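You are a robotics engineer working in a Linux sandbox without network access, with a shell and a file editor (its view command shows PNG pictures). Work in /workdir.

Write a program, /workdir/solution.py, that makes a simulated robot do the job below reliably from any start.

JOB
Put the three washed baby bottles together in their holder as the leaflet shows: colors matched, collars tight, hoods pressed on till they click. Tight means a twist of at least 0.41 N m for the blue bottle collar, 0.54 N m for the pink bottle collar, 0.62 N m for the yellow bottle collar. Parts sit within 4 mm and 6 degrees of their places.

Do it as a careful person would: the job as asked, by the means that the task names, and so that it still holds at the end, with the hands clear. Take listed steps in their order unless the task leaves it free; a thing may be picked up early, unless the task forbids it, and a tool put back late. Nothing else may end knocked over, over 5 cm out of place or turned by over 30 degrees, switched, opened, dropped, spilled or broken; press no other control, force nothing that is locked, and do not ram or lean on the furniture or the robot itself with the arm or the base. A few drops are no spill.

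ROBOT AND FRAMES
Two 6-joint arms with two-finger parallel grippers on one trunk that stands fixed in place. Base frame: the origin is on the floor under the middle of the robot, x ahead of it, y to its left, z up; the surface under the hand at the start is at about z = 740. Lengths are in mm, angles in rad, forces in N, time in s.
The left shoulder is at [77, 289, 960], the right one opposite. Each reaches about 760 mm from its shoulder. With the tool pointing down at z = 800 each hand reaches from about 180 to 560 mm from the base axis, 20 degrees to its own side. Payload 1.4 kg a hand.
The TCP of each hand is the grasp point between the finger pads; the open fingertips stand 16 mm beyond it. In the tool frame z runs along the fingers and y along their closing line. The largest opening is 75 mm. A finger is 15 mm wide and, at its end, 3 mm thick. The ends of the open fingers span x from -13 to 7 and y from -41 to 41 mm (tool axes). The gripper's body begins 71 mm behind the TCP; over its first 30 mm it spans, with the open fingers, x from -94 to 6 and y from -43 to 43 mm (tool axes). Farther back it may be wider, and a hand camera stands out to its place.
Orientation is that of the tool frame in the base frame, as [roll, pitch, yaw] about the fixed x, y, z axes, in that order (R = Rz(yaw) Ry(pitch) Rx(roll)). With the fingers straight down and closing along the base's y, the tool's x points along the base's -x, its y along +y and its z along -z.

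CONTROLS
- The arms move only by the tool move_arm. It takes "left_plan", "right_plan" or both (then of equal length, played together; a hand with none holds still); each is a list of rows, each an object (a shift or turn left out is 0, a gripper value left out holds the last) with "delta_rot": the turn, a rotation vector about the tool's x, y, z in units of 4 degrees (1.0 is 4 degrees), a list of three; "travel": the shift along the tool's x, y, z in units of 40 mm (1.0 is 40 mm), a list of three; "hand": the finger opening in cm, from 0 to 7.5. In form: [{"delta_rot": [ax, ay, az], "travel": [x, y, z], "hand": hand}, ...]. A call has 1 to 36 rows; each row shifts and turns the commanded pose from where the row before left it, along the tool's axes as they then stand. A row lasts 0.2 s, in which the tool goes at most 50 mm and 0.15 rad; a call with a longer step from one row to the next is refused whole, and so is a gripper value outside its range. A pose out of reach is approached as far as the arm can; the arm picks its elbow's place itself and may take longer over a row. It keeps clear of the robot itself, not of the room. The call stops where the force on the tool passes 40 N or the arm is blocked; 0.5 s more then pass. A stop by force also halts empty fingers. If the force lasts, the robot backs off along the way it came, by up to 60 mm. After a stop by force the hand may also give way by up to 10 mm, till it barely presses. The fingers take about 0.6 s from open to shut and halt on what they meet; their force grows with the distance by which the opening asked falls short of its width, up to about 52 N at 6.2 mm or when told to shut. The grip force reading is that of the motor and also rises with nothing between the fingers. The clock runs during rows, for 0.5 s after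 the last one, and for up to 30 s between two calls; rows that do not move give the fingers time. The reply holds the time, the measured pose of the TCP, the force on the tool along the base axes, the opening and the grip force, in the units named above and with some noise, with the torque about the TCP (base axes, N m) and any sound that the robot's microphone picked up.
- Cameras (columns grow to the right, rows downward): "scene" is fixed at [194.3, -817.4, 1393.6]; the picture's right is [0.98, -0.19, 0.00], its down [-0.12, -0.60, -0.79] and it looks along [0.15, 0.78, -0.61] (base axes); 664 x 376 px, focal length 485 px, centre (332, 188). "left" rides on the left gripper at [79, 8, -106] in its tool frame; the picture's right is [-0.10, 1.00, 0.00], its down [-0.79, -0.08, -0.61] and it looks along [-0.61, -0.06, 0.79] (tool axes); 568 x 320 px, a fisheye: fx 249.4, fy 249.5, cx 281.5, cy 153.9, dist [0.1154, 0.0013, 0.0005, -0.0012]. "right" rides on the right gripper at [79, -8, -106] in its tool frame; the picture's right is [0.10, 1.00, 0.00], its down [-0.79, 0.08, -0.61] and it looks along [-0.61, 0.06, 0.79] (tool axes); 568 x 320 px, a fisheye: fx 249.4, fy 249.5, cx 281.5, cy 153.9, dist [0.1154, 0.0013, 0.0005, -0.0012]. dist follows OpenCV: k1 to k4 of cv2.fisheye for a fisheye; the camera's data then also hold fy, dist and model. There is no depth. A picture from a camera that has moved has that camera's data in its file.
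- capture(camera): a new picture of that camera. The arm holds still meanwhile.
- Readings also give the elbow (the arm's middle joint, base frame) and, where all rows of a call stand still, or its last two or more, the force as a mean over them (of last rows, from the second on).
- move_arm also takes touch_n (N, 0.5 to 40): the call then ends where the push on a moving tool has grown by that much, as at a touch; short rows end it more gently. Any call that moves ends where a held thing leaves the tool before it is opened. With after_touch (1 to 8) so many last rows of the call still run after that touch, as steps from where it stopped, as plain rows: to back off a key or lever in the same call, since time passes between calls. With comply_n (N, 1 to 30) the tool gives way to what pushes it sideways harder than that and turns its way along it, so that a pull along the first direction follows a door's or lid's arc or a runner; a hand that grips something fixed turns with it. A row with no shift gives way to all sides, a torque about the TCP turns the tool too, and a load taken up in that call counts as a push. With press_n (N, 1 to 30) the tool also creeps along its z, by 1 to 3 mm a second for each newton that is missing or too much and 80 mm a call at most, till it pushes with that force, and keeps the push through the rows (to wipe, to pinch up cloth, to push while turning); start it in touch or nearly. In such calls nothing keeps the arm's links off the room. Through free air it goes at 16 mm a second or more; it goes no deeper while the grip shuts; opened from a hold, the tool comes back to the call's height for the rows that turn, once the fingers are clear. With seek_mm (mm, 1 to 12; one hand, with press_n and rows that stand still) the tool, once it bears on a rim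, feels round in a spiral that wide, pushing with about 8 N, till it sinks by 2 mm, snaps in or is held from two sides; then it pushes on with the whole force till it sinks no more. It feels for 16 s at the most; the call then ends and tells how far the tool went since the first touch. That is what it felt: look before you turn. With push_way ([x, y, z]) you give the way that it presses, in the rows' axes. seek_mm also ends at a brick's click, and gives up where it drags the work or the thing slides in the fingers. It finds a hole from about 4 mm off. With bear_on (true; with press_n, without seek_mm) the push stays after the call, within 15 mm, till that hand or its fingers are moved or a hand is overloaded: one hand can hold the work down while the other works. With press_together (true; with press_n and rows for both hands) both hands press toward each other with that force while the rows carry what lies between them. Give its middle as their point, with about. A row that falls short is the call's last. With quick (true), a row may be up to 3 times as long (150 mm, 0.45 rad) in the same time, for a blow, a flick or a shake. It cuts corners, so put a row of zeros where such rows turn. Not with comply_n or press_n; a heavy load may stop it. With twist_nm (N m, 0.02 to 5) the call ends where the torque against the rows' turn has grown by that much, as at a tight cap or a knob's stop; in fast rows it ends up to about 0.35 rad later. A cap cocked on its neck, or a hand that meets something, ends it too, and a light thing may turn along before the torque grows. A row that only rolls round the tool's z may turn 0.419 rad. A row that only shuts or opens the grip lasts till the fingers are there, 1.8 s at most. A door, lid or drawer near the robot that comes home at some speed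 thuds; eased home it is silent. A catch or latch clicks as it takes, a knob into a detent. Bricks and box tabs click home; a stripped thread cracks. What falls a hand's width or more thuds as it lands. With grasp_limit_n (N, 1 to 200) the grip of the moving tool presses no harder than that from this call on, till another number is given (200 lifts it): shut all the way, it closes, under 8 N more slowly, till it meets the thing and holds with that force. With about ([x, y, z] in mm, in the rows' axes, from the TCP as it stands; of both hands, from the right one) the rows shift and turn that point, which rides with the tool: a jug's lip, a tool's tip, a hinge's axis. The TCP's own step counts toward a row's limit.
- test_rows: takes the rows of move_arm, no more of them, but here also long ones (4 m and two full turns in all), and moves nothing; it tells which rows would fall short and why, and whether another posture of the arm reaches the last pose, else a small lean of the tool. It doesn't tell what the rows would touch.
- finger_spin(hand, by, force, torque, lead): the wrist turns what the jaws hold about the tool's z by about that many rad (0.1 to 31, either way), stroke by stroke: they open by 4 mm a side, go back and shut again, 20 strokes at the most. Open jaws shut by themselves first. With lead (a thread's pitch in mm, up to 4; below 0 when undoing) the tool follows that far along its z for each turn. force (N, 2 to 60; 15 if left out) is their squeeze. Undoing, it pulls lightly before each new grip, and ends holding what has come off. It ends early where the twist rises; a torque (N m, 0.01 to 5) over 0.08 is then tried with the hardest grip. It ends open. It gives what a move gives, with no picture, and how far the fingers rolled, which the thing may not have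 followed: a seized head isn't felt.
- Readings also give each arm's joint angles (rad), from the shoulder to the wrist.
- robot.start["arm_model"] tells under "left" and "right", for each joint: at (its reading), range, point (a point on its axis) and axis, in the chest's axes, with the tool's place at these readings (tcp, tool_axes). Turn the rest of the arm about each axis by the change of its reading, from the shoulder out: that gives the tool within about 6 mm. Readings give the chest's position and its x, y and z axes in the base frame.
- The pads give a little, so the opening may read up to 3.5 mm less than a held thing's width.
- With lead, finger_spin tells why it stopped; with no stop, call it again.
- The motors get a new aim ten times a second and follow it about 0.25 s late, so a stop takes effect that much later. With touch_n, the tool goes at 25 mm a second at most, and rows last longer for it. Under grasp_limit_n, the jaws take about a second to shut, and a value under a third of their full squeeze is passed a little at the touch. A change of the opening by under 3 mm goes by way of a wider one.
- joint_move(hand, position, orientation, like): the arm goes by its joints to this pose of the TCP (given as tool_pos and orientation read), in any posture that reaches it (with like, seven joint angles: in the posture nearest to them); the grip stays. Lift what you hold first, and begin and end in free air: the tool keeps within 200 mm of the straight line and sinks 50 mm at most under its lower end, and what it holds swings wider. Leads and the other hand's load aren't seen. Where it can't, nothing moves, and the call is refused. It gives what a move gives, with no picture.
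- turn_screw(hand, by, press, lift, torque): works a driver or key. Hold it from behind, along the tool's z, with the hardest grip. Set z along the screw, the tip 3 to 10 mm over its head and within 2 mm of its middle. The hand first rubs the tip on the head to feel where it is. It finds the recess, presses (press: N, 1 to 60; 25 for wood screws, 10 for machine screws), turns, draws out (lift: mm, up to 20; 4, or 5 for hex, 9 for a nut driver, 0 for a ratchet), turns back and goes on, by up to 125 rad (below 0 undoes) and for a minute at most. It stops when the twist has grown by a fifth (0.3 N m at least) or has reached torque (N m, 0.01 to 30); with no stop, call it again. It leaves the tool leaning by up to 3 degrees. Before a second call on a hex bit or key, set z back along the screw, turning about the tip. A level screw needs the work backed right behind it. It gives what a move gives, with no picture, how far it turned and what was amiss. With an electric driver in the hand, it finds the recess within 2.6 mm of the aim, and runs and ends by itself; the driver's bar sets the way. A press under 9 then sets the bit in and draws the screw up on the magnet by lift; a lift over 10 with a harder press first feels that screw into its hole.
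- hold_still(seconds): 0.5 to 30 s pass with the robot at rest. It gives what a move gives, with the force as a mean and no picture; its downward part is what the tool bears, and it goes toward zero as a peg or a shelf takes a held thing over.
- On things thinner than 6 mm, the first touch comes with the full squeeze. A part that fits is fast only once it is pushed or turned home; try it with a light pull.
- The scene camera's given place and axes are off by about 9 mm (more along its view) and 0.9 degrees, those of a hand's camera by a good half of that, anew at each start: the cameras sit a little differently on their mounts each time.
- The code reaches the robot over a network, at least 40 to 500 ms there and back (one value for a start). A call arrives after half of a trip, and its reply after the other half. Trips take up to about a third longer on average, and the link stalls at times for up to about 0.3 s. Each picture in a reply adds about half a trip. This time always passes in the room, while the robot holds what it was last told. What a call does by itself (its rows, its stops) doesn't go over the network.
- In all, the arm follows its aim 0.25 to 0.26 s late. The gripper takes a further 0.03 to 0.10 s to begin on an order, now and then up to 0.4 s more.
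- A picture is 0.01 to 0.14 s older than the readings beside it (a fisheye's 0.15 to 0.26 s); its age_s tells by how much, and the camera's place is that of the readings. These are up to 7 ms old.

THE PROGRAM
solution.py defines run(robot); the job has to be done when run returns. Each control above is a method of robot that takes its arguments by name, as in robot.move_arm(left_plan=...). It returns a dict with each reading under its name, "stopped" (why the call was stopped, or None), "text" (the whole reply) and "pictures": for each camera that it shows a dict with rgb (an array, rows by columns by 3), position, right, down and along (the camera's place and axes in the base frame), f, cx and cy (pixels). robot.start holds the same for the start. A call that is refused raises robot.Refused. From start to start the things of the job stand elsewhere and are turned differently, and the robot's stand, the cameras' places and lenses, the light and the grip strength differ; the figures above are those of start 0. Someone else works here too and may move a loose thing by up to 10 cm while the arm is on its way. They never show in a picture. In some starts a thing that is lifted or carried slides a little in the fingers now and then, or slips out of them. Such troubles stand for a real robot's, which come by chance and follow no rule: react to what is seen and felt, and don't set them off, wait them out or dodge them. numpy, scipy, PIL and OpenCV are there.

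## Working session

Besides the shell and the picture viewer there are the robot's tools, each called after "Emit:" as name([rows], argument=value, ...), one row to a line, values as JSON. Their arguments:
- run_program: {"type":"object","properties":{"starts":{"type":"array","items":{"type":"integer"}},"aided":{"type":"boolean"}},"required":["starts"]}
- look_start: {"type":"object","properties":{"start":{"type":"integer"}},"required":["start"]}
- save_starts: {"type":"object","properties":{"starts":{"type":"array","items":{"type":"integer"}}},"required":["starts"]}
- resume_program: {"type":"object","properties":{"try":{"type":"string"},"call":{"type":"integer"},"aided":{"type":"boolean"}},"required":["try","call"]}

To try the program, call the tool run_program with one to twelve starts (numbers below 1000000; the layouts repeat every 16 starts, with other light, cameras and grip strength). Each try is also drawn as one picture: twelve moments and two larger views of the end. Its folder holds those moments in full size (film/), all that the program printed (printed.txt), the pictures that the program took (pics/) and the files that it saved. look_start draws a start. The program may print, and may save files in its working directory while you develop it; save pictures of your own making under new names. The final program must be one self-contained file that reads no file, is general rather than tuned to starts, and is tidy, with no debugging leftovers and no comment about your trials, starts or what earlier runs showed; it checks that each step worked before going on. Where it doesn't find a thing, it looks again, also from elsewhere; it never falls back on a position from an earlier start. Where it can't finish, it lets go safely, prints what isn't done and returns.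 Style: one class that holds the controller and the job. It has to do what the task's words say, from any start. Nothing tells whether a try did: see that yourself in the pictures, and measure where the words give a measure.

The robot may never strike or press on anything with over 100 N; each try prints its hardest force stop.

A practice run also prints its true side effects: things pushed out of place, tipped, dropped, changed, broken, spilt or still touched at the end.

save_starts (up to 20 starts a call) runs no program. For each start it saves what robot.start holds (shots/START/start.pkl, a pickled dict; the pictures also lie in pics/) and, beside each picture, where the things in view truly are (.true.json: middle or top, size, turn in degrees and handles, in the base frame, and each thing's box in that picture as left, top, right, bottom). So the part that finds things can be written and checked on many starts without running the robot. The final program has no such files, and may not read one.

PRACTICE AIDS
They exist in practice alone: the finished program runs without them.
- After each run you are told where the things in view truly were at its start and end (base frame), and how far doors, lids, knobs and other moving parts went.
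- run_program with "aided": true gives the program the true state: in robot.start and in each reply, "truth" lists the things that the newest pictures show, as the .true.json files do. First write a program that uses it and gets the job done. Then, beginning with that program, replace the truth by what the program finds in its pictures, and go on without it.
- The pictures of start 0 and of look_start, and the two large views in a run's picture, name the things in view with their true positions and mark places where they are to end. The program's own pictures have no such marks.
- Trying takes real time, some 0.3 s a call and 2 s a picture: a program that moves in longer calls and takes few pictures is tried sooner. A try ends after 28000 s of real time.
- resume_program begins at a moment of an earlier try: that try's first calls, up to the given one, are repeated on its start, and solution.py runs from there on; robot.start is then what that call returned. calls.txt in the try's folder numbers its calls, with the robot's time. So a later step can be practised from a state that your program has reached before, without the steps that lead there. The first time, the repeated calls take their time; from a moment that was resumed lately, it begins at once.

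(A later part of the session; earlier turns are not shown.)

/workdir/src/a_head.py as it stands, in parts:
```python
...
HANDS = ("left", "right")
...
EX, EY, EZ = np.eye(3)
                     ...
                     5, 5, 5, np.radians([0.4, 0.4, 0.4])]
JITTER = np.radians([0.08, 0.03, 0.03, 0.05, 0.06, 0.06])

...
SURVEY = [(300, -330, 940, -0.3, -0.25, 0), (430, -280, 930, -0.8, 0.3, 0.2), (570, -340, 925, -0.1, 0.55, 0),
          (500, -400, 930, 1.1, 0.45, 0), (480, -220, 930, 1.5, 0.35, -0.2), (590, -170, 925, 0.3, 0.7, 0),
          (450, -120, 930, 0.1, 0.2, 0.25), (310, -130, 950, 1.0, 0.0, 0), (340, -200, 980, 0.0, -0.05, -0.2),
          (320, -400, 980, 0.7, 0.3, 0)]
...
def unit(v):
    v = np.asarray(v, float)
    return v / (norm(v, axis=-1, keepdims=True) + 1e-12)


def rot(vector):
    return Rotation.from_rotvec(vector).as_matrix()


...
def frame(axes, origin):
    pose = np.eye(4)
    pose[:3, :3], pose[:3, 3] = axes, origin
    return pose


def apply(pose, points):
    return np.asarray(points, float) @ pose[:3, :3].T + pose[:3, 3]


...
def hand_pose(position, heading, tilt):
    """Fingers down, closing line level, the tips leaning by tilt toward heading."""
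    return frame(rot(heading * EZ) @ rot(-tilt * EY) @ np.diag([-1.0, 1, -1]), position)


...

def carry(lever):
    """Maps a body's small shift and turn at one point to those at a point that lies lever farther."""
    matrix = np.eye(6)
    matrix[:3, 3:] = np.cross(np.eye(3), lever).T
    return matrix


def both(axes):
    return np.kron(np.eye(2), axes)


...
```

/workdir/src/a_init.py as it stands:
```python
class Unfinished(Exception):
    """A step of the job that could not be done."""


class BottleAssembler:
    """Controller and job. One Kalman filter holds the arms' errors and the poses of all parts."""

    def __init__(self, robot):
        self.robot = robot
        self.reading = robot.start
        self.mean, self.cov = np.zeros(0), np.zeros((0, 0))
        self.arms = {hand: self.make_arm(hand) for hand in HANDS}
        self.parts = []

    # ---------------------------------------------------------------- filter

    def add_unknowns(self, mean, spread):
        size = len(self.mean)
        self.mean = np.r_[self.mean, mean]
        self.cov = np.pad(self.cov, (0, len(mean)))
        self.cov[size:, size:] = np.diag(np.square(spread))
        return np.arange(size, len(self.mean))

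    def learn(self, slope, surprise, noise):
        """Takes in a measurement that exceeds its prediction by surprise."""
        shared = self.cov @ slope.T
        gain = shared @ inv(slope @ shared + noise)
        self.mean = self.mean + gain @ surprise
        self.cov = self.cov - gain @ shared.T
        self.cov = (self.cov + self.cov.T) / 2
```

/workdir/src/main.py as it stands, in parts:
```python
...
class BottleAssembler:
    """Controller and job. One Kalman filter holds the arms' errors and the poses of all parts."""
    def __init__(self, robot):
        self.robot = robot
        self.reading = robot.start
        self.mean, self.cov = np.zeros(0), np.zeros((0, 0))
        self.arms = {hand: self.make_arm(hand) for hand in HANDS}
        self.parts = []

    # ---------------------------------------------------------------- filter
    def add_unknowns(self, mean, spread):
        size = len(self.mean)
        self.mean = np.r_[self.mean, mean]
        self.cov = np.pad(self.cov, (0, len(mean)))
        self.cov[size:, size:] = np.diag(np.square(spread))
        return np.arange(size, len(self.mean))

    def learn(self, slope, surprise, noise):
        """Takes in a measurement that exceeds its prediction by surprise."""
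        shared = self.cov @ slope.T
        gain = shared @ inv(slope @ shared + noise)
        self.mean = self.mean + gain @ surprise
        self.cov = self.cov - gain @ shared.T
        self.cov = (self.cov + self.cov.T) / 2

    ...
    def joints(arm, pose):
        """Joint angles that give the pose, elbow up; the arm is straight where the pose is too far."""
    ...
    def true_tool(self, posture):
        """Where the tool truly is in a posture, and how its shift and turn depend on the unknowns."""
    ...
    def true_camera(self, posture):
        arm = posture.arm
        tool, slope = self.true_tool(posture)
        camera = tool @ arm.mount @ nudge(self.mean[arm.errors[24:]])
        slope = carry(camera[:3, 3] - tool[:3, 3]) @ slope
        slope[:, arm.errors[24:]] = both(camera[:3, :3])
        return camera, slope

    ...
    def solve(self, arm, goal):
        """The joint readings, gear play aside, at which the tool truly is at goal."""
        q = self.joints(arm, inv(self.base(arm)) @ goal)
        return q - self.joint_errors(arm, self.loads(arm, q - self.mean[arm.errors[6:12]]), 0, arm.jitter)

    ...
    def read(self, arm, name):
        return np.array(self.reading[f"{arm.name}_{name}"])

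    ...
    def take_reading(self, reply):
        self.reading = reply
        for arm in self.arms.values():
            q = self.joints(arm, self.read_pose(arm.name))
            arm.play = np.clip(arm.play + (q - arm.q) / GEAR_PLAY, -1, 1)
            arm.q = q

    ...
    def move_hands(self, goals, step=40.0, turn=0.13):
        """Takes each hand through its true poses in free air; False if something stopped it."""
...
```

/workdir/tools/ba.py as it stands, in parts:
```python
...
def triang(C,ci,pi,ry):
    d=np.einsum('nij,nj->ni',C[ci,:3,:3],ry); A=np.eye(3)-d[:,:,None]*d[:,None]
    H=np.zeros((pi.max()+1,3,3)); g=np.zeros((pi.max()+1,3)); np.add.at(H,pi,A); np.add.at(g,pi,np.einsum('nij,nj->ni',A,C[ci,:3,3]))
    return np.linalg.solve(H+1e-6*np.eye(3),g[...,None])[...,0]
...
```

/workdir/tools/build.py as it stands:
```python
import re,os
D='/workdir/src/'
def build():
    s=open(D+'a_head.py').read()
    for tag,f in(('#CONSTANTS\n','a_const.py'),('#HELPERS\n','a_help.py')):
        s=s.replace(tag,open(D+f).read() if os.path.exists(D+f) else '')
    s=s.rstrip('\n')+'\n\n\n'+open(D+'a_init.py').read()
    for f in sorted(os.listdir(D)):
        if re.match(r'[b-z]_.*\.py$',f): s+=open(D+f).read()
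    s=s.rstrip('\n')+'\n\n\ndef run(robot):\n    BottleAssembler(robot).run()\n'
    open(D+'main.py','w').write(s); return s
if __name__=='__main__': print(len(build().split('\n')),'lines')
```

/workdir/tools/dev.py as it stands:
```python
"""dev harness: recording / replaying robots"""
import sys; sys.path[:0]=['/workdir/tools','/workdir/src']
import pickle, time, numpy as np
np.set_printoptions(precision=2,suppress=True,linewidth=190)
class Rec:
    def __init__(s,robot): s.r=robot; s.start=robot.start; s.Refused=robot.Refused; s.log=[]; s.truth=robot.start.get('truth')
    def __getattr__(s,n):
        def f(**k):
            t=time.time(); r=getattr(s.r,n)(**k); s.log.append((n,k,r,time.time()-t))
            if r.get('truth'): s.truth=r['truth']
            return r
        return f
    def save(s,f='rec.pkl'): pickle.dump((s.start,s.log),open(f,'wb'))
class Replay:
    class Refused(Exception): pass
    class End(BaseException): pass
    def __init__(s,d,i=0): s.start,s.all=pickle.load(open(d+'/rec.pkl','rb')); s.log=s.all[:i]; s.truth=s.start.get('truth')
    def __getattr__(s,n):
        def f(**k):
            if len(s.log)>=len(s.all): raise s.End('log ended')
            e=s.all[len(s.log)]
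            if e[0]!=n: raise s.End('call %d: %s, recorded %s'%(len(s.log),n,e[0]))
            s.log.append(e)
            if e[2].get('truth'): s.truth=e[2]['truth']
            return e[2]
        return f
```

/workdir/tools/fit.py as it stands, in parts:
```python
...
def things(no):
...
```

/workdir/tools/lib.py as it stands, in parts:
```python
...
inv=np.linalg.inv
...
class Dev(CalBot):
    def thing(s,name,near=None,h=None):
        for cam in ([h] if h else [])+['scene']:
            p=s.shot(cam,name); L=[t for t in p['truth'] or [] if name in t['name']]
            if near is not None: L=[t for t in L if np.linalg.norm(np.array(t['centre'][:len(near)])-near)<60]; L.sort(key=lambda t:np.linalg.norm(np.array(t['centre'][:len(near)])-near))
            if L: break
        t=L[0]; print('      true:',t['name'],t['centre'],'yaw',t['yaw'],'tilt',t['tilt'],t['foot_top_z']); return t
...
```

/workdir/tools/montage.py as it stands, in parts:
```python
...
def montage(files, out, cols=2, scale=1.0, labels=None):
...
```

View /workdir/view/a.png

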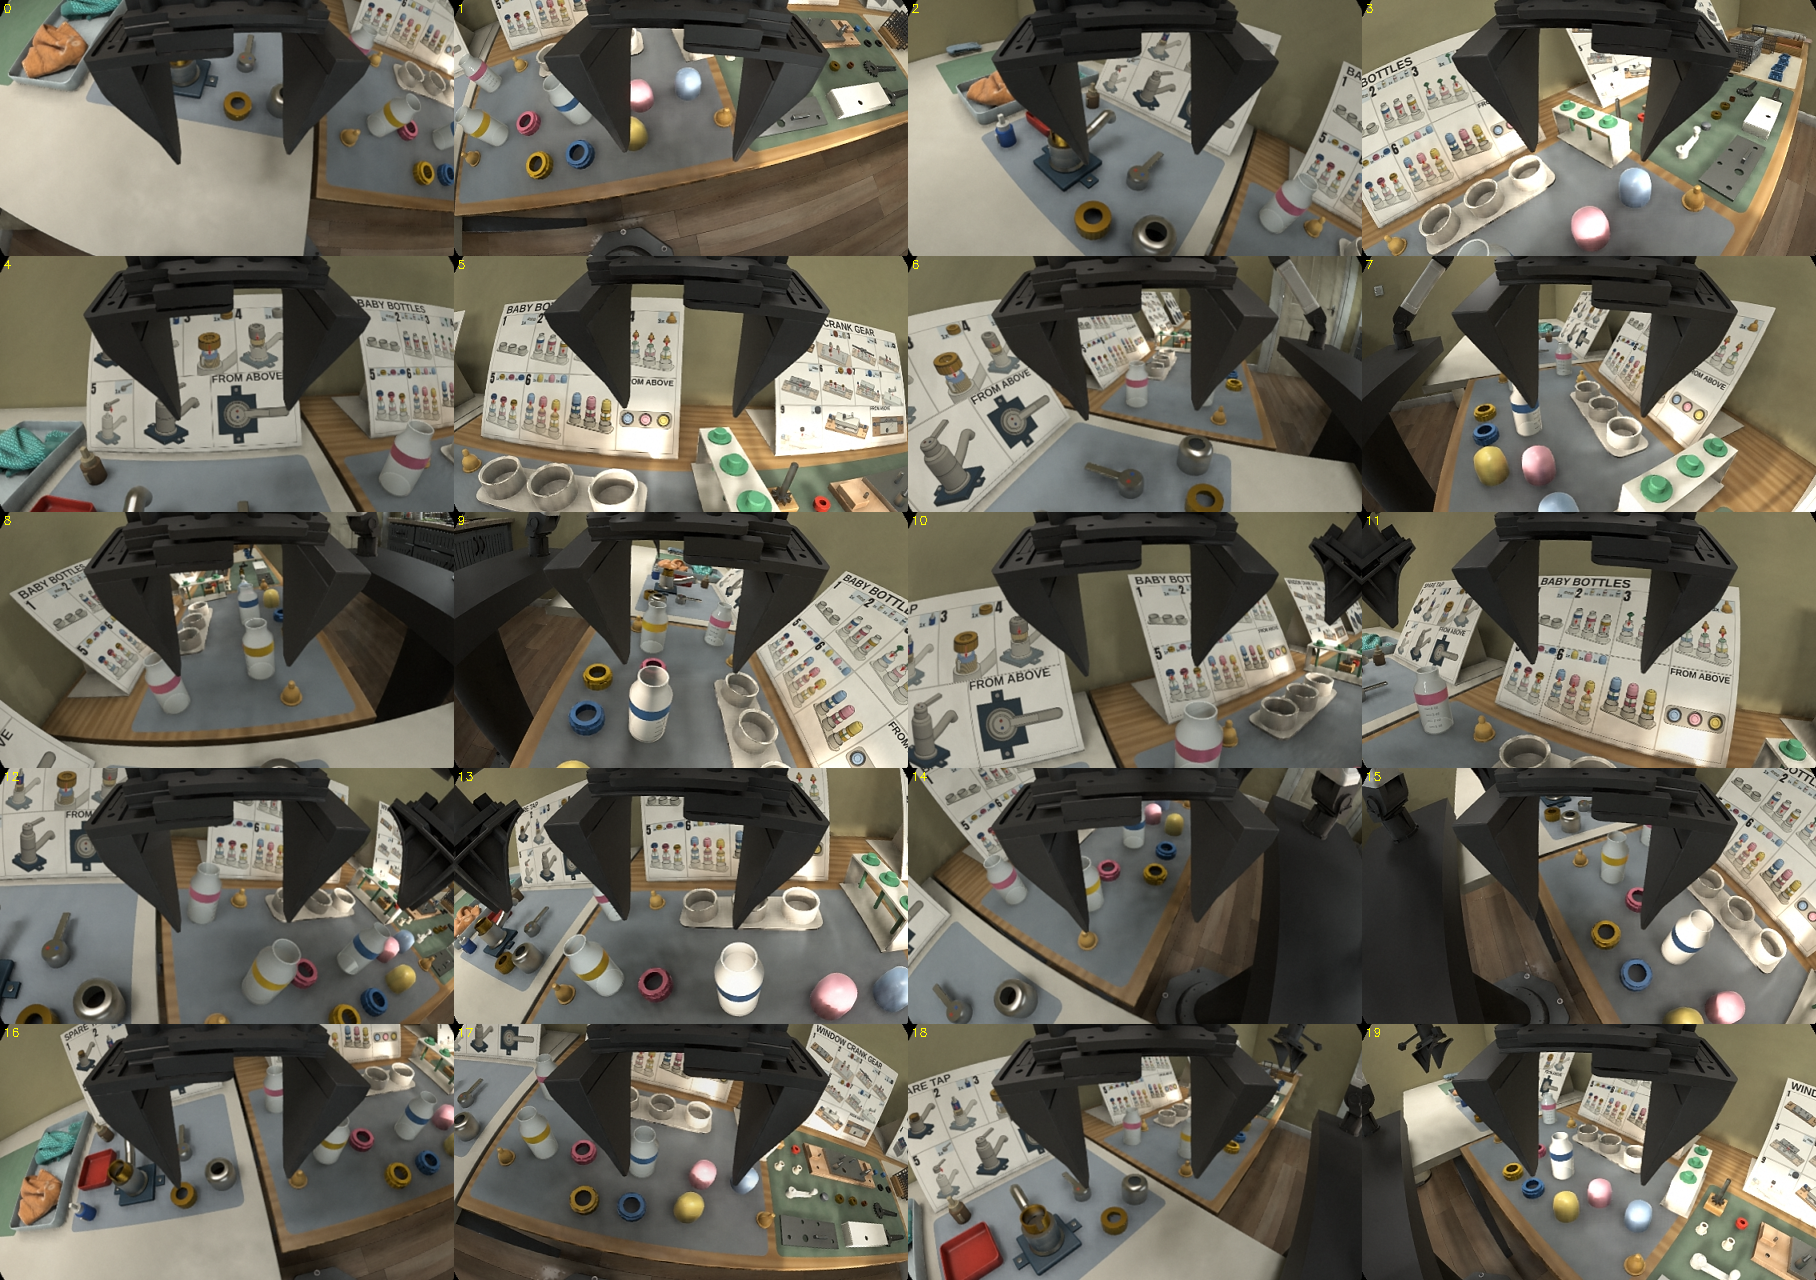

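```bash
cd /workdir
python - <<'E'
s=open('src/a_head.py').read()
open('src/a_const.py','w').write('''# Half sections (radius, height) of the round parts, and the edges of the band printed on a bottle.
PROFILES = {
    "cup": [(0, 0), (30, 0), (31.4, 35.6), (26.7, 34), (27, 6), (0, 6)],
    "bottle": [(0, 0), (25.5, 0), (26, 77), (21.8, 84.3), (17.4, 93), (17.4, 104.6), (15.6, 104.6), (15, 93),
               (0, 93)],
    "vent": [(0, 0), (3.7, 0), (3.7, 62), (17, 62), (17, 65), (8.5, 65), (8.5, 75), (0, 75)],
    "nipple": [(0, 0), (17.1, 0), (17.3, 2), (13.6, 3), (14, 12), (11.7, 18), (4.2, 24), (5.2, 27), (5.4, 31.7),
               (4.1, 36), (0, 37)],
    "collar": [(20, 0), (24.5, 0), (24.7, 13), (21, 13), (21.5, 19.7), (14, 19.7), (14.5, 18.5), (20, 18)],
    "hood": [(0, 0), (24.4, 0), (24.6, 23), (21.8, 39.3), (15.4, 45.1), (8.2, 47.4), (0, 48)],
}
BAND = [(26.1, 55), (26.1, 72)]
''')
E
cat > src/d_pictures.py <<'E'
    # ---------------------------------------------------------------- pictures

    @staticmethod
    def read_camera(picture):
        u, _, vt = np.linalg.svd(np.transpose([picture["right"], picture["down"], picture["along"]]))
        return frame(u @ vt, picture["position"])

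    def look(self, arm):
        """A new picture from the hand's camera, with the postures of both arms."""
        picture = self.robot.capture(camera=arm.name)["pictures"][arm.name]
        arm.jitter = self.add_unknowns(np.zeros(6), JITTER)
        postures = {hand: self.posture(each) for hand, each in self.arms.items()}
        postures[arm.name] = self.posture(arm, self.joints(arm, self.read_camera(picture) @ inv(arm.mount)))
        rgb = np.ascontiguousarray(picture["rgb"])
        return SimpleNamespace(
            postures=postures, posture=postures[arm.name], rgb=rgb, tone=np.sqrt(rgb / np.float32(255)),
            openings={hand: float(self.read(each, "gripper_width")) for hand, each in self.arms.items()},
            focal=np.array([picture["f"], picture["fy"]]), centre=np.array([picture["cx"], picture["cy"]]),
            bend=np.r_[picture["dist"][::-1], 1])

    def camera(self, view):
        return self.true_camera(view.posture)[0]

    @staticmethod
    def project(view, camera, points):
        local = (points - camera[:3, 3]) @ camera[:3, :3]
        radius = np.hypot(local[..., 0], local[..., 1]) + 1e-9
        angle = np.minimum(np.arctan2(radius, local[..., 2]), 1.6)
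        return view.centre + view.focal * local[..., :2] * (angle * np.polyval(view.bend, angle ** 2) / radius)[..., None]

    @staticmethod
    def rays(view, pixels):
        """Directions of pixels in the camera's frame."""
        flat = (pixels - view.centre) / view.focal
        angles = np.linspace(0, 1.5, 400)
        angle = np.interp(norm(flat, axis=-1), angles * np.polyval(view.bend, angles ** 2), angles)[..., None]
        return np.concatenate([unit(flat) * np.sin(angle), np.cos(angle)], -1)

    @staticmethod
    def sample(image, pixels):
        pixels = np.asarray(pixels, np.float32)
        return cv2.remap(image, pixels[..., 0], pixels[..., 1], cv2.INTER_LINEAR, borderMode=cv2.BORDER_REPLICATE)

    @staticmethod
    def inside(view, pixels, border=4):
        return np.all((pixels > border) & (pixels < np.array(view.rgb.shape[1::-1]) - 1 - border), -1)

    def behind_hands(self, view, eye, points, margin=1.5):
        """Which points the fingers or the body of a hand hide from eye."""
        hidden = np.zeros(len(points), bool)
        for hand, posture in view.postures.items():
            to_tool = inv(self.true_tool(posture)[0])
            start, ends = apply(to_tool, eye), apply(to_tool, points)
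            finger = FINGER_PLANES + np.outer(FINGER_PLANES[:, 1], [0, 0, 0, view.openings[hand] / 2])
            for planes in (finger, finger * [1, -1, 1, 1], BODY_PLANES):
                room = planes[:, 3] + margin * (planes[:, 1] ** 2 != 1) - planes[:, :3] @ start
                rate = (ends - start) @ planes[:, :3].T
                crossing = room / np.where(rate == 0, 1e-9, rate)
                enter = np.where(rate < 0, crossing, 0).max(1, initial=0)
                hidden |= enter < np.where(rate >= 0, crossing, 1).min(1, initial=1)
        return hidden

    # ---------------------------------------------------------------- calibration

    def survey(self):
        """Pictures of the work place from all sides, each hand on its own half."""
        views, mounts = [], {hand: [] for hand in HANDS}
        for x, y, z, heading, tilt, lean in SURVEY:
            self.move_hands({
                hand: [hand_pose([x, -arm.side * y, z], -arm.side * heading, tilt)
                       @ frame(rot(arm.side * lean * EX), 0)] for hand, arm in self.arms.items()})
            self.take_reading(self.robot.hold_still(seconds=0.5))
            views += [self.look(arm) for arm in self.arms.values()]
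        return views

    def features(self, view):
        grey = cv2.cvtColor(view.rgb, cv2.COLOR_RGB2GRAY)
        keys, marks = cv2.SIFT_create(1200, 3, 0.015, enable_precise_upscale=True).detectAndCompute(grey, None)
        rays, camera = self.rays(view, np.array([key.pt for key in keys])), self.camera(view)
        free = ~self.behind_hands(view, camera[:3, 3], apply(camera, 500 * rays), margin=8)
        return rays[free], np.sqrt(marks / marks.sum(1, keepdims=True))[free]

    def calibrate(self, views):
        """Finds the arms' errors for which the rays to features seen in two pictures meet."""
        features, pairs = [self.features(view) for view in views], []
        for i, j in combinations(range(len(views)), 2):
            unlike = 1 - features[i][1] @ features[j][1].T
            best = unlike.argmin(1)
            first, second = np.partition(unlike, 1, 1)[:, :2].T
            good = (first < 0.55 * second) & (unlike.argmin(0)[best] == np.arange(len(best)))
            if good.sum() >= 12:
                pairs.append((i, j, features[i][0][good], features[j][0][best[good]]))
        prior_mean, prior = self.mean.copy(), inv(self.cov)
        for scale in np.r_[np.geomspace(0.06, 0.002, 14), [0.002] * 6]:
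            cameras, slopes = zip(*(self.true_camera(view.posture) for view in views))
            weight, pull = np.zeros((6 * len(views),) * 2), np.zeros(6 * len(views))
            for i, j, u, v in pairs:
                u, v = u @ cameras[i][:3, :3].T, v @ cameras[j][:3, :3].T
                span = cameras[j][:3, 3] - cameras[i][:3, 3]
                normal, by_u, by_v = np.cross(u, v), np.cross(v, span), np.cross(span, u)
                size = np.sqrt((by_u ** 2 + by_v ** 2).sum(1))[:, None]
                miss = normal @ span / size[:, 0]
                by_span = normal / size - np.outer(miss, span) / (span @ span)
                slope = np.hstack([-by_span, np.cross(u, by_u) / size, by_span, np.cross(v, by_v) / size])
                trust = slope.T / (scale * (1 + (miss / scale) ** 2)) ** 2 / (1 + len(miss) / 150)
                index = np.r_[6 * i:6 * i + 6, 6 * j:6 * j + 6]
                weight[np.ix_(index, index)] += trust @ slope
                pull[index] -= trust @ miss
            slopes = np.vstack(slopes)
            self.cov = inv(prior + slopes.T @ weight @ slopes)
            self.mean = self.mean + self.cov @ (slopes.T @ pull + prior @ (prior_mean - self.mean))

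E
cat >> src/a_const.py <<'E'

# Convex bodies of a hand in the tool's frame as rows (a, b, c, d) of a x + b y + c z <= d; the
# finger is the one on the +y side, with the gripper shut.
FINGER_PLANES = np.array([[0, -1, 0, 0], [0, 0.96, 0.28, 7.4], [1, 0, 0, 8], [-0.81, 0, 0.58, 15.8],
                          [0, 0, 1, 15], [0, 0, -1, 75]])
BODY_PLANES = np.array([[1, 0, 0, 8], [-1, 0, 0, 90], [0, 1, 0, 50], [0, -1, 0, 50], [0, 0, 1, -62],
                        [0, 0, -1, 220]])
E
python tools/build.py; cat > tools/cal.py <<'E'
import sys; sys.path.insert(0,'/workdir/tools')
from dev import *
from main import *
for s in (0,2,6,7,9,12):
    R=Replay(f'/workdir/runs/020_start{s}'); a=BottleAssembler(R); V=a.survey(); t=time.process_time(); a.calibrate(V); print(s,'cpu',time.process_time()-t)
    sd=np.sqrt(np.diag(a.cov)); k=np.r_[1,1,1,[57.3]*21,1,1,1,[57.3]*3]
    for arm in a.arms.values():
        m=a.mean[arm.errors]*k; print('  base',m[:6],'off',m[6:12],'sag',m[13:17],'play',m[18:24],'mount',m[24:])
    print('  sd',sd[arm.errors]*k); print('  jitter rms',np.sqrt(np.mean([a.mean[v.posture.jitter]**2 for v in V],0))*57.3)
    a.robot=None; pickle.dump((a,V),open(f'/tmp/cal{s}.pkl','wb'))
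E
python tools/cal.py
```

```text
476 lines
0 cpu 5.445090297
  base [-0.31 -1.11  2.98 -0.1   0.19 -0.03] off [ 0.01  0.01  0.2   1.35 -0.34 -1.34] sag [0.04 0.04 0.58 1.22] play [-0.14 -0.05  0.01 -0.   -0.08 -0.02] mount [ 2.94  0.63 -6.7  -0.3   0.12  0.07]
  base [ 0.31  1.11 -2.98 -0.13 -0.19  0.03] off [ 0.01 -0.25  0.18  1.91  1.08 -1.49] sag [0.04 0.04 0.7  1.  ] play [-0.15 -0.04  0.01  0.02 -0.07 -0.04] mount [-2.41  4.08  3.7  -0.16  0.23  0.18]
  sd [10.83  7.19  6.31  0.46  0.71  0.4   0.28  0.31  0.4   0.45  0.07  0.4   0.    0.01  0.03  0.12  0.41  0.3   0.03  0.03  0.02  0.03  0.03  0.03  0.87  0.88  0.71  0.06  0.24  0.31]
  jitter rms [0.02 0.   0.   0.01 0.02 0.02]
2 cpu 4.544434116
  base [ 1.91  0.25  0.56 -0.09 -0.02  0.  ] off [-0.    0.35 -0.09  3.33 -0.   -1.42] sag [0.04 0.04 0.51 1.  ] play [-0.14 -0.04  0.01  0.01 -0.07 -0.03] mount [ 3.7   2.98  3.81 -0.02 -0.12 -0.12]
  base [-1.91 -0.25 -0.56  0.04  0.02  0.02] off [0.01 0.1  0.27 1.87 0.29 0.82] sag [0.05 0.05 0.55 1.1 ] play [-0.17 -0.07  0.02  0.02 -0.07 -0.04] mount [-0.77  2.01  3.07 -0.21 -0.24 -0.15]
  sd [10.84  7.23  6.42  0.46  0.72  0.4   0.28  0.36  0.49  0.54  0.07  0.4   0.    0.02  0.03  0.14  0.41  0.3   0.03  0.03  0.02  0.03  0.03  0.03  0.92  1.46  1.12  0.07  0.24  0.31]
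  jitter rms [0.02 0.   0.   0.01 0.01 0.01]
6 cpu 4.803803641
  base [-2.42 -1.2   2.16 -0.01 -0.19  0.12] off [-0.04  0.31  0.41  0.72 -0.89 -3.14] sag [0.05 0.04 0.53 1.1 ] play [-0.13 -0.05  0.02  0.01 -0.06 -0.04] mount [ 8.25  2.56 -6.56  0.4   0.15  0.04]
  base [ 2.42  1.2  -2.16 -0.16  0.19 -0.15] off [-0.05 -0.05  0.11  3.47 -0.72 -1.15] sag [0.04 0.04 0.6  1.06] play [-0.15 -0.07  0.02  0.02 -0.08 -0.04] mount [ 0.16  3.49 -5.2   0.19  0.23  0.15]
  sd [10.84  7.33  6.31  0.46  0.71  0.4   0.28  0.31  0.43  0.46  0.07  0.4   0.    0.01  0.03  0.12  0.4   0.3   0.03  0.03  0.02  0.03  0.03  0.03  0.92  0.87  0.81  0.06  0.24  0.31]
  jitter rms [0.02 0.01 0.01 0.01 0.02 0.01]
7 cpu 5.7126905149999985
  base [-2.95 -0.38  1.71 -0.22  0.28 -0.17] off [ 0.06 -0.05 -0.05 -0.85 -1.05 -3.6 ] sag [0.04 0.04 0.41 1.07] play [-0.14 -0.03  0.01  0.02 -0.09 -0.05] mount [ 3.3   0.39  1.61 -0.47 -0.22 -0.14]
  base [ 2.95  0.38 -1.71  0.09 -0.28  0.14] off [ 0.05 -0.02 -0.02  1.75  2.13 -0.16] sag [0.05 0.04 0.59 1.03] play [-0.15 -0.05  0.01  0.02 -0.09 -0.02] mount [ 0.08 -7.2   2.07 -0.47 -0.44 -0.34]
  sd [10.83  7.14  6.28  0.46  0.71  0.4   0.28  0.3   0.39  0.42  0.07  0.4   0.    0.01  0.03  0.13  0.41  0.3   0.03  0.02  0.02  0.03  0.03  0.03  0.92  0.79  0.69  0.06  0.25  0.31]
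  jitter rms [0.02 0.01 0.01 0.02 0.02 0.01]
9 cpu 5.409034996999999
  base [ 3.06 -3.72 -6.45  0.08 -0.69 -0.3 ] off [ 0.11  0.14  0.22 -0.03  2.66 -0.08] sag [0.05 0.04 0.57 1.2 ] play [-0.15 -0.05  0.01  0.01 -0.07 -0.05] mount [-1.3   4.25 -0.54 -0.02 -0.19 -0.12]
  base [-3.06  3.72  6.45  0.44  0.69  0.33] off [ 0.12 -0.02 -0.15 -1.8   1.19  2.01] sag [0.05 0.04 0.59 1.06] play [-0.15 -0.03  0.01  0.02 -0.09 -0.04] mount [ 3.02 -5.32 -5.94 -0.67 -0.02 -0.02]
  sd [10.84  7.18  6.32  0.46  0.71  0.4   0.28  0.29  0.41  0.44  0.07  0.4   0.    0.01  0.03  0.12  0.4   0.3   0.03  0.02  0.02  0.03  0.03  0.03  0.95  0.85  0.7   0.06  0.24  0.31]
  jitter rms [0.01 0.   0.   0.01 0.02 0.01]
12 cpu 5.520550831000001
  base [15.06 -2.2  -6.9   0.32 -0.79  0.25] off [-0.09  0.36  0.13  2.72 -1.25 -0.65] sag [0.05 0.04 0.64 1.2 ] play [-0.15 -0.05  0.02  0.02 -0.07 -0.04] mount [ 2.12 -4.83 -2.14  0.08 -0.57 -0.47]
  base [-15.06   2.2    6.9    0.24   0.79  -0.07] off [-0.03 -0.45 -0.27 -3.53  0.69 -2.08] sag [0.05 0.04 0.44 1.  ] play [-0.14 -0.03  0.01  0.03 -0.08 -0.05] mount [-4.62  3.77  0.14  0.36 -0.06 -0.01]
  sd [10.83  7.17  6.28  0.46  0.71  0.4   0.28  0.28  0.41  0.44  0.06  0.4   0.    0.01  0.03  0.11  0.41  0.3   0.03  0.03  0.02  0.03  0.03  0.03  0.88  0.87  0.71  0.05  0.24  0.31]
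  jitter rms [0.03 0.01 0.01 0.02 0.02 0.02]
```

```bash
cd /workdir; python - <<'E'
s=open('src/a_const.py').read()
i=s.index('# Convex bodies')
s='''# Half sections of the round parts: radius, height, and whether that corner shows as a line.
PROFILES = {
    "cup": [(0, 0, 0), (30, 0, 0), (31.4, 35.6, 1), (26.7, 34, 1), (27, 6, 0), (0, 6, 0)],
    "bottle": [(0, 0, 0), (25.5, 0, 0), (26, 55, 1), (26, 72, 1), (26, 77, 0), (21.8, 84.3, 0), (17.4, 93, 0),
               (17.4, 104.6, 1), (15.6, 104.6, 1), (15, 93, 0), (0, 93, 0)],
    "vent": [(0, 0, 0), (3.7, 0, 0), (3.7, 62, 0), (17, 62, 0), (17, 65, 1), (8.5, 65, 0), (8.5, 75, 1), (0, 75, 0)],
    "nipple": [(0, 0, 0), (17.1, 0, 0), (17.3, 2, 0), (13.6, 3, 0), (14, 12, 0), (11.7, 18, 0), (4.2, 24, 0),
               (5.2, 27, 0), (5.4, 31.7, 0), (4.1, 36, 0), (0, 37, 0)],
    "collar": [(20, 0, 0), (24.5, 0, 0), (24.7, 13, 1), (21, 13, 0), (21.5, 19.7, 1), (14, 19.7, 1), (14.5, 18.5, 0),
               (20, 18, 0)],
    "hood": [(0, 0, 0), (24.4, 0, 0), (24.6, 23, 0), (21.8, 39.3, 0), (15.4, 45.1, 0), (8.2, 47.4, 0), (0, 48, 0)],
}
CUP_PITCH = 88.0

'''+s[i:]
open('src/a_const.py','w').write(s)
s=open('src/a_head.py').read()
s=s.replace("JITTER = np.radians([0.08, 0.03, 0.03, 0.05, 0.06, 0.06])","JITTER = np.radians([0.05, 0.02, 0.02, 0.035, 0.04, 0.04])")
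open('src/a_head.py','w').write(s)
s=open('src/a_init.py').read()
s=s.replace("        self.parts = []\n","        self.shapes = {kind: self.make_shape(kind) for kind in PROFILES}\n        self.parts = []\n")
open('src/a_init.py','w').write(s)
s=open('src/d_pictures.py').read()
s=s.replace("rgb=rgb, tone=np.sqrt(rgb / np.float32(255)),","image=image, grain=self.grain(image),").replace('''rgb = np.ascontiguousarray(picture["rgb"])''','''image = np.ascontiguousarray(picture["rgb"], np.float32) / 255''')
s=s.replace("view.rgb.shape","view.image.shape").replace("grey = cv2.cvtColor(view.rgb, cv2.COLOR_RGB2GRAY)","grey = np.uint8(255 * cv2.cvtColor(view.image, cv2.COLOR_RGB2GRAY))")
s=s.replace('''    def camera(self, view):''','''    @staticmethod
    def grain(image):
        """The edges' direction at each pixel, as cosine and sine of twice its angle; 0 where there is none."""
        tone = cv2.GaussianBlur(np.sqrt(image), (0, 0), 0.7) @ OPPONENTS
        dx, dy = (cv2.Sobel(tone, -1, *order, scale=1 / 8) for order in ((1, 0), (0, 1)))
        xx, yy, xy = (cv2.GaussianBlur(each.sum(2), (0, 0), 0.7) for each in (dx * dx, dy * dy, dx * dy))
        return np.dstack([xx - yy, 2 * xy]) / (xx + yy + np.float32(0.012 ** 2))[..., None]

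    def camera(self, view):''')
open('src/d_pictures.py','w').write(s)
open('src/a_const.py','a').write('''
# Brightness and two colour contrasts from red, green and blue.
OPPONENTS = np.float32([[1 / 3, 1.2, 0.7], [1 / 3, -1.2, 0.7], [1 / 3, 0, -1.4]])
''')
E
cat > src/e_parts.py <<'E'
    # ---------------------------------------------------------------- parts

    @staticmethod
    def make_shape(kind):
        table = np.array(PROFILES[kind], float)
        corners = table[:, :2]
        sides = np.roll(corners, -1, 0) - corners
        normals = unit(sides[:, ::-1] * [1, -1])
        solid = np.zeros((480, 160), np.uint8)
        cv2.fillPoly(solid, [np.int32((corners + [0, 1]) * 64)], 1, shift=4)
        return SimpleNamespace(
            corners=corners, sides=sides, normals=normals, lined=table[:, 2] > 0, solid=solid.astype(bool),
            convex=(np.roll(normals, 1, 0) * sides).sum(1) < 0, radius=corners[:, 0].max(), height=corners[:, 1].max())

    def add_part(self, kind, colour, pose, spread, parent=None):
        """A part whose pose is given in its parent's frame: another part, an arm's tool, or the table's."""
        part = SimpleNamespace(kind=kind, colour=colour, shape=self.shapes.get(kind), parent=parent, local=pose,
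                               unknowns=self.add_unknowns(np.zeros(6), spread))
        if part.shape:
            self.parts.append(part)
        return part

    def locate(self, thing, view=None):
        """The pose of a part or a tool, and how its shift and turn depend on the unknowns."""
        if thing is None:
            return np.eye(4), np.zeros((6, len(self.mean)))
        if hasattr(thing, "mount"):
            return self.true_tool(view.postures[thing.name] if view else self.posture(thing))
        base, slope = self.locate(thing.parent, view)
        pose = base @ displaced(thing.local, self.mean[thing.unknowns])
        slope = carry(pose[:3, 3] - base[:3, 3]) @ slope
        slope[:, thing.unknowns] += both(base[:3, :3])
        return pose, slope

    def pose(self, thing, view=None):
        return self.locate(thing, view)[0]

    def attach(self, part, parent):
        """Lets the part ride with another parent from where it is now."""
        (pose, slope), (base, base_slope) = self.locate(part), self.locate(parent)
        slope = both(base[:3, :3].T) @ (slope - carry(pose[:3, 3] - base[:3, 3]) @ base_slope)
        shared = slope @ self.cov
        shared[:, part.unknowns] = shared @ slope.T
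        self.cov[part.unknowns], self.cov[:, part.unknowns] = shared, shared.T
        self.mean[part.unknowns] = 0
        part.parent, part.local = parent, inv(base) @ pose

    def loosen(self, part, spread):
        """Allows for a shift and turn of the part, along its parent's axes, that nothing has measured."""
        self.cov[part.unknowns, part.unknowns] += np.square(spread)

    def put(self, part, parent, pose, spread):
        """Forgets what was known of the part's pose."""
        self.cov[part.unknowns], self.cov[:, part.unknowns], self.mean[part.unknowns] = 0, 0, 0
        part.parent, part.local = parent, pose
        self.loosen(part, spread)

    # ---------------------------------------------------------------- outlines

    @staticmethod
    def behind_solid(shape, eye, points):
        """Which points a round solid hides from eye, all in the solid's frame."""
        ways = unit(eye - points)
        nearest = ((EZ * shape.height / 2 - points) * ways).sum(1)
        size = np.hypot(shape.radius, shape.height / 2)
        along = np.maximum(nearest - size, 0)[:, None] + np.r_[0.7:8:0.7, 8:2 * size:2]
        probes = points[:, None] + ways[:, None] * along[..., None]
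        rows = np.clip(probes[..., 2] * 4 + 4.5, 0, 479).astype(int)
        return shape.solid[rows, np.minimum(np.hypot(probes[..., 0], probes[..., 1]) * 4 + 0.5, 159).astype(int)].any(1)

    def outline(self, shape, eye, spacing):
        """Points of the edges that a round solid shows to eye, and their directions, in its own frame."""
        (radii, heights), (outward, upward) = shape.corners.T, shape.normals.T
        distance, rise = np.hypot(eye[0], eye[1]), upward * (eye[2] - heights) - outward * radii
        counts = (2 * np.pi * radii / spacing).astype(int)
        corner = np.repeat(np.arange(len(counts)), counts)
        around = np.concatenate([(np.arange(count) + 0.5) * 2 * np.pi / max(count, 1) for count in counts])
        ahead, before = (outward[k] * distance * np.cos(around) + rise[k] > 0 for k in (corner, corner - 1))
        shown = (ahead ^ before) & shape.convex[corner] | ahead & before & shape.lined[corner]
        corner, around = corner[shown], around[shown]
        rows = [np.c_[shape.corners[corner], around, np.zeros((len(corner), 2)),
                      unit(shape.normals[corner] + shape.normals[corner - 1])]]
        for k in np.nonzero(outward * distance > abs(rise))[0]:
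            cosine = -rise[k] / (outward[k] * distance)
            count = int(norm(shape.sides[k]) / spacing * np.sqrt(1 - cosine ** 2) + 0.7)
            rows += [np.r_[shape.corners[k] + shape.sides[k] * (i + 0.5) / count, way * np.arccos(cosine),
                           unit(shape.sides[k]), shape.normals[k]][None] for i in range(count) for way in (1, -1)]
        rows = np.vstack(rows)
        around = rows[:, 2] + np.arctan2(eye[1], eye[0])
        spokes = np.c_[np.cos(around), np.sin(around), 0 * around]
        points, ways, normals = (spokes * rows[:, [k]] + EZ * rows[:, [k + 1]] for k in (0, 3, 5))
        ways += np.cross(EZ, spokes) * (norm(ways, axis=1, keepdims=True) == 0)
        seen = ~self.behind_solid(shape, eye, points + 0.35 * normals)
        return points[seen], ways[seen]

    def in_sight(self, view, camera, points, ignore=()):
        """Which points lie in the picture with no hand and no other part before them."""
        eye = camera[:3, 3]
        seen = self.inside(view, self.project(view, camera, points)) & ~self.behind_hands(view, eye, points)
        middle = points.mean(0)
        size = norm(points - middle, axis=1).max()
        for part in self.parts:
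            if seen.any() and all(part is not each for each in ignore):
                pose = self.pose(part, view)
                centre = apply(pose, EZ * part.shape.height / 2) - eye
                nearest = np.clip(centre @ (middle - eye) / norm(middle - eye) ** 2, 0, 1) * (middle - eye)
                if norm(centre - nearest) < size + np.hypot(part.shape.radius, part.shape.height / 2):
                    to_part = inv(pose)
                    seen &= ~self.behind_solid(part.shape, apply(to_part, eye), apply(to_part, points))
        return seen

    def expected_edges(self, view, shape, pose, ignore):
        """The outline in the picture: pixels, their normals, and how they move with the part's shift and turn."""
        camera = self.camera(view)
        eye = apply(inv(pose), camera[:3, 3])
        pixel = norm(eye - EZ * shape.height / 2) / view.focal[0]
        if not self.inside(view, self.project(view, camera, apply(pose, EZ * shape.height / 2)), -shape.height / pixel):
            return None
        points, ways = self.outline(shape, eye, max(2.0, 2.5 * pixel))
        points, ways = apply(pose, points), ways @ pose[:3, :3].T
        seen = self.in_sight(view, camera, points, ignore)
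        if seen.sum() < 10:
            return None
        points, pixels = points[seen], self.project(view, camera, points[seen])
        by_shift = np.stack([self.project(view, camera, points + 0.1 * axis) - pixels for axis in np.eye(3)], -1) * 10
        normals = unit(np.einsum("nij,nj->ni", by_shift, ways[seen]))[:, ::-1] * [1, -1]
        across = np.einsum("ni,nij->nj", normals, by_shift)
        return SimpleNamespace(view=view, pixels=pixels, normals=normals, by_shift=by_shift, pixel=pixel,
                               slope=np.c_[across, np.cross(points - pose[:3, 3], across)], share=seen.mean())

    def find_edges(self, edges, reach):
        """Notes how far off, along each normal, the picture has an edge, and how clear it is."""
        steps = np.arange(-reach - 2, reach + 2.1, 0.5)
        lines = edges.pixels[:, None] + edges.normals[:, None] * steps[:, None]
        sideways = (edges.normals[:, ::-1] * [1, -1])[:, None]
        colours = sum(self.sample(edges.view.image, lines + k * sideways) for k in (-1, 0, 1)) / 3
        change = norm(gaussian_filter1d(colours, 1.2, axis=1, order=1) @ OPPONENTS, axis=2)
        change /= np.sqrt(colours.mean((1, 2)) + 0.02)[:, None]
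        peaks = np.zeros_like(change)
        peaks[:, 4:-4] = change[:, 4:-4] * (change[:, 4:-4] >= np.maximum(change[:, 3:-5], change[:, 5:-3]))
        best = np.clip((np.sqrt(peaks) * np.exp(-0.5 * (steps / reach) ** 2)).argmax(1), 1, len(steps) - 2)
        low, top, high = (change[np.arange(len(best)), best + k] for k in (-1, 0, 1))
        edges.offsets = steps[best] + 0.25 * (low - high) / np.minimum(low - 2 * top + high, -1e-6)
        edges.clarity = np.minimum(peaks[np.arange(len(best)), best] / 0.02, 1)

    def agreement(self, edges, shifts):
        """For each shift of the part, how many outline points lie on an edge of their direction."""
        x, y = edges.normals.T
        pixels = edges.pixels + (shifts @ edges.by_shift.reshape(-1, 3).T).reshape(len(shifts), -1, 2)
        return self.sample(edges.view.grain, pixels).reshape(len(shifts), -1) @ np.c_[x * x - y * y, 2 * x * y].ravel()

    def fit(self, views, shape, pose, cov, ignore=()):
        """The shift and turn, likely under cov, that lays a part's outline on the pictures' edges."""
        def expect(twist):
            found = (self.expected_edges(view, shape, displaced(pose, twist), ignore) for view in views)
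            return [edges for edges in found if edges]

        outlines = expect(np.zeros(6))
        if not outlines:
            return None
        variances, axes = np.linalg.eigh(cov[:3, :3])
        step = max(1.3 * np.median([edges.pixel for edges in outlines]), np.prod(np.sqrt(variances)) ** (1 / 3) / 3)
        counts = np.minimum(2.5 * np.sqrt(variances) // step, 12)
        grid = np.array(list(product(*(np.arange(-count, count + 1) for count in counts)))) * step
        score = sum(self.agreement(edges, grid @ axes.T) for edges in outlines)
        score = score / sum(len(edges.pixels) for edges in outlines) - 0.008 * (grid ** 2 / variances).sum(1)
        twist = cov[:, :3] @ inv(cov[:3, :3]) @ axes @ grid[score.argmax()]
        for reach in (4, 3, 2):
            outlines = expect(twist)
            if not outlines:
                return None
            for edges in outlines:
                self.find_edges(edges, reach)
                edges.offsets += edges.slope @ twist
            for _ in range(5):
                for edges in outlines:
                    edges.miss = edges.offsets - edges.slope @ twist
                    edges.trust = edges.clarity / (1 + (edges.miss * 4 / reach) ** 2) / (0.6 + len(edges.miss) / 100)
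                twist = np.linalg.solve(inv(cov) + sum(e.slope.T * e.trust @ e.slope for e in outlines),
                                        sum(e.slope.T @ (e.trust * e.offsets) for e in outlines))
        for edges in outlines:
            edges.match = self.agreement(edges, (twist - twist)[None, :3])[0] / len(edges.pixels)
        match = np.average([edges.match for edges in outlines], weights=[len(edges.pixels) for edges in outlines])
        return SimpleNamespace(twist=twist, pose=displaced(pose, twist), outlines=outlines, match=match)

    def relative(self, view, part):
        """The part's pose, and how it depends on the unknowns as seen from the view's camera."""
        (pose, slope), (camera, camera_slope) = self.locate(part, view), self.true_camera(view.posture)
        return pose, slope - carry(pose[:3, 3] - camera[:3, 3]) @ camera_slope, pose[:3, 3] - camera[:3, 3]

    def sight(self, view, part, least=0.35):
        """Looks for the part near its expected place and learns from it; False if it isn't there."""
        pose, slope, ray = self.relative(view, part)
        cov = slope @ self.cov @ slope.T + np.diag(np.square([0.7, 0.7, 0.7, 0.004, 0.004, 0.004]))
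        found = self.fit([view], part.shape, pose, cov, [part])
        if not found or found.match < least:
            return False
        edges = found.outlines[0]
        root = np.linalg.cholesky(edges.slope.T * edges.trust @ edges.slope + 1e-6 * np.eye(6)).T
        blur = np.diag(np.square([0.1 + 0.15 * edges.pixel] * 3 + [0.01] * 3))
        blur[:3, :3] += np.outer(ray, ray) * (0.005 + 0.2 * edges.pixel / part.shape.radius) ** 2
        centred = carry(-pose[:3, 2] * part.shape.height / 2)
        blur = centred @ blur @ centred.T
        self.learn(root @ slope, np.linalg.solve(root.T, edges.slope.T @ (edges.trust * edges.offsets)),
                   np.eye(6) + root @ blur @ root.T)
        return found

E
python - <<'E'
s=open('/workdir/src/a_head.py').read()
s=s.replace('''def carry(lever):''','''def displaced(pose, twist):
    """The pose shifted, and turned about its own origin, along the axes that it is given in."""
    return frame(rot(twist[3:]) @ pose[:3, :3], pose[:3, 3] + twist[:3])


def carry(lever):''')
open('/workdir/src/a_head.py','w').write(s)
E
python tools/build.py; python tools/cal.py | grep cpu; cat > tools/evalfit.py <<'E'
import sys; sys.path.insert(0,'/workdir/tools')
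from dev import *
from main import *
from fit import things
from montage import montage
def align(A,B):
    a,b=A[:,:2]-A[:,:2].mean(0),B[:,:2]-B[:,:2].mean(0); t=np.arctan2((a[:,0]*b[:,1]-a[:,1]*b[:,0]).sum(),(a*b).sum()); R=rot(t*EZ)
    return frame(R,np.r_[B[:,:2].mean(0)-R[:2,:2]@A[:,:2].mean(0),0])
def draw(a,v,parts=None,sc=2):
    im=cv2.resize(np.uint8(v.image[...,::-1]*255),None,fx=sc,fy=sc,interpolation=cv2.INTER_CUBIC)
    for p in parts or a.parts:
        e=a.expected_edges(v,p.shape,a.pose(p,v),[p])
        if e:
            for u in (e.pixels+.5)*sc-.5: cv2.circle(im,(int(u[0]*8),int(u[1]*8)),5,(0,0,255),-1,cv2.LINE_AA,3)
    return im[::-1,::-1].copy()
if __name__=='__main__':
  for s in (0,2,6,7,9,12):
    a,V=pickle.load(open(f'/tmp/cal{s}.pkl','rb')); TH=things(s); t=time.process_time(); off=np.zeros(3); M={}; P=[]; offs=[]
    for k,p,n in sorted(TH,key=lambda t:['collar','hood','nipple','vent','bottle','cup'].index(t[0])):
        f=a.fit(V,a.shapes[k],frame(np.eye(3),p+off),np.diag(np.square([8,8,4 if P else 6,.003,.003,.003])))
        G=f.pose[:3,3].copy(); offs.append((G-p)*[1,1,0]); off=np.median(offs,0); G[2]=p[2]
        q=a.add_part(k,n,frame(np.eye(3),G),[3,3,.3 if k!='vent' else 2,.002,.002,.002]); q.true=p; P.append(q)
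        for e in sorted(f.outlines,key=lambda e:-e.match):
            r=a.sight(e.view,q,-1)
            if r: M.setdefault(k,[]).append(r.match)
    A=np.array([a.pose(q)[:3,3] for q in P]); B=np.array([q.true for q in P]); X=align(A,B); E=apply(X,A)-B
    print(s,'cpu %.1f'%(time.process_time()-t),'gauge',X[:2,3],'rms',np.sqrt((E**2).mean(0)),'max',abs(E).max(0),{k:np.percentile(m,[5,50]) for k,m in M.items()}, 'vent z',E[9:12,2])
    pickle.dump((a,V),open(f'/tmp/fit{s}.pkl','wb'))
    if s==2: montage([draw(a,V[i]) for i in (3,9,13,12)],'view/a.png',2,.8,list('abcd'))
E
python tools/evalfit.py
```

```text
701 lines
0 cpu 5.374995216
2 cpu 5.177364679999999
6 cpu 5.276298158000001
7 cpu 5.3227355030000005
9 cpu 5.2695319240000025
12 cpu 5.618179782000002
0 cpu 14.4 gauge [9.8  0.16] rms [0.4  0.41 0.5 ] max [1.2  0.77 1.12] {'collar': array([0.61, 0.85]), 'hood': array([0.53, 0.87]), 'nipple': array([0.14, 0.65]), 'vent': array([0.32, 0.56]), 'bottle': array([0.42, 0.73]), 'cup': array([0.5 , 0.76])} vent z [-0.82 -1.12 -1.04]
2 cpu 16.3 gauge [14.86 -0.73] rms [0.37 0.43 0.31] max [1.09 0.89 0.61] {'collar': array([0.28, 0.8 ]), 'hood': array([0.39, 0.87]), 'nipple': array([0.13, 0.7 ]), 'vent': array([0.2 , 0.52]), 'bottle': array([0.44, 0.72]), 'cup': array([0.43, 0.69])} vent z [-0.27 -0.31 -0.42]
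6 cpu 16.8 gauge [15.15 -2.99] rms [0.36 0.29 0.25] max [0.9  0.56 0.53] {'collar': array([0.41, 0.82]), 'hood': array([0.44, 0.81]), 'nipple': array([0.07, 0.61]), 'vent': array([0.18, 0.45]), 'bottle': array([0.42, 0.59]), 'cup': array([0.43, 0.7 ])} vent z [-0.1  -0.07 -0.1 ]
7 cpu 15.2 gauge [4.55 0.57] rms [0.42 0.4  0.36] max [1.03 0.87 0.85] {'collar': array([0.38, 0.83]), 'hood': array([0.57, 0.85]), 'nipple': array([0.13, 0.73]), 'vent': array([0.35, 0.56]), 'bottle': array([0.51, 0.68]), 'cup': array([0.25, 0.73])} vent z [-0.49 -0.67 -0.85]
9 cpu 15.1 gauge [ 0.51 -3.04] rms [0.27 0.33 0.35] max [0.58 0.59 1.03] {'collar': array([0.52, 0.84]), 'hood': array([0.57, 0.8 ]), 'nipple': array([0.4 , 0.76]), 'vent': array([0.31, 0.55]), 'bottle': array([0.32, 0.53]), 'cup': array([0.54, 0.76])} vent z [-0.55 -0.62 -1.03]
12 cpu 15.0 gauge [1.9  0.45] rms [0.36 0.55 0.22] max [0.84 1.61 0.43] {'collar': array([0.27, 0.83]), 'hood': array([0.48, 0.84]), 'nipple': array([0.4 , 0.65]), 'vent': array([0.22, 0.5 ]), 'bottle': array([0.42, 0.57]), 'cup': array([0.42, 0.75])} vent z [-0.22 -0.41 -0.43]
```

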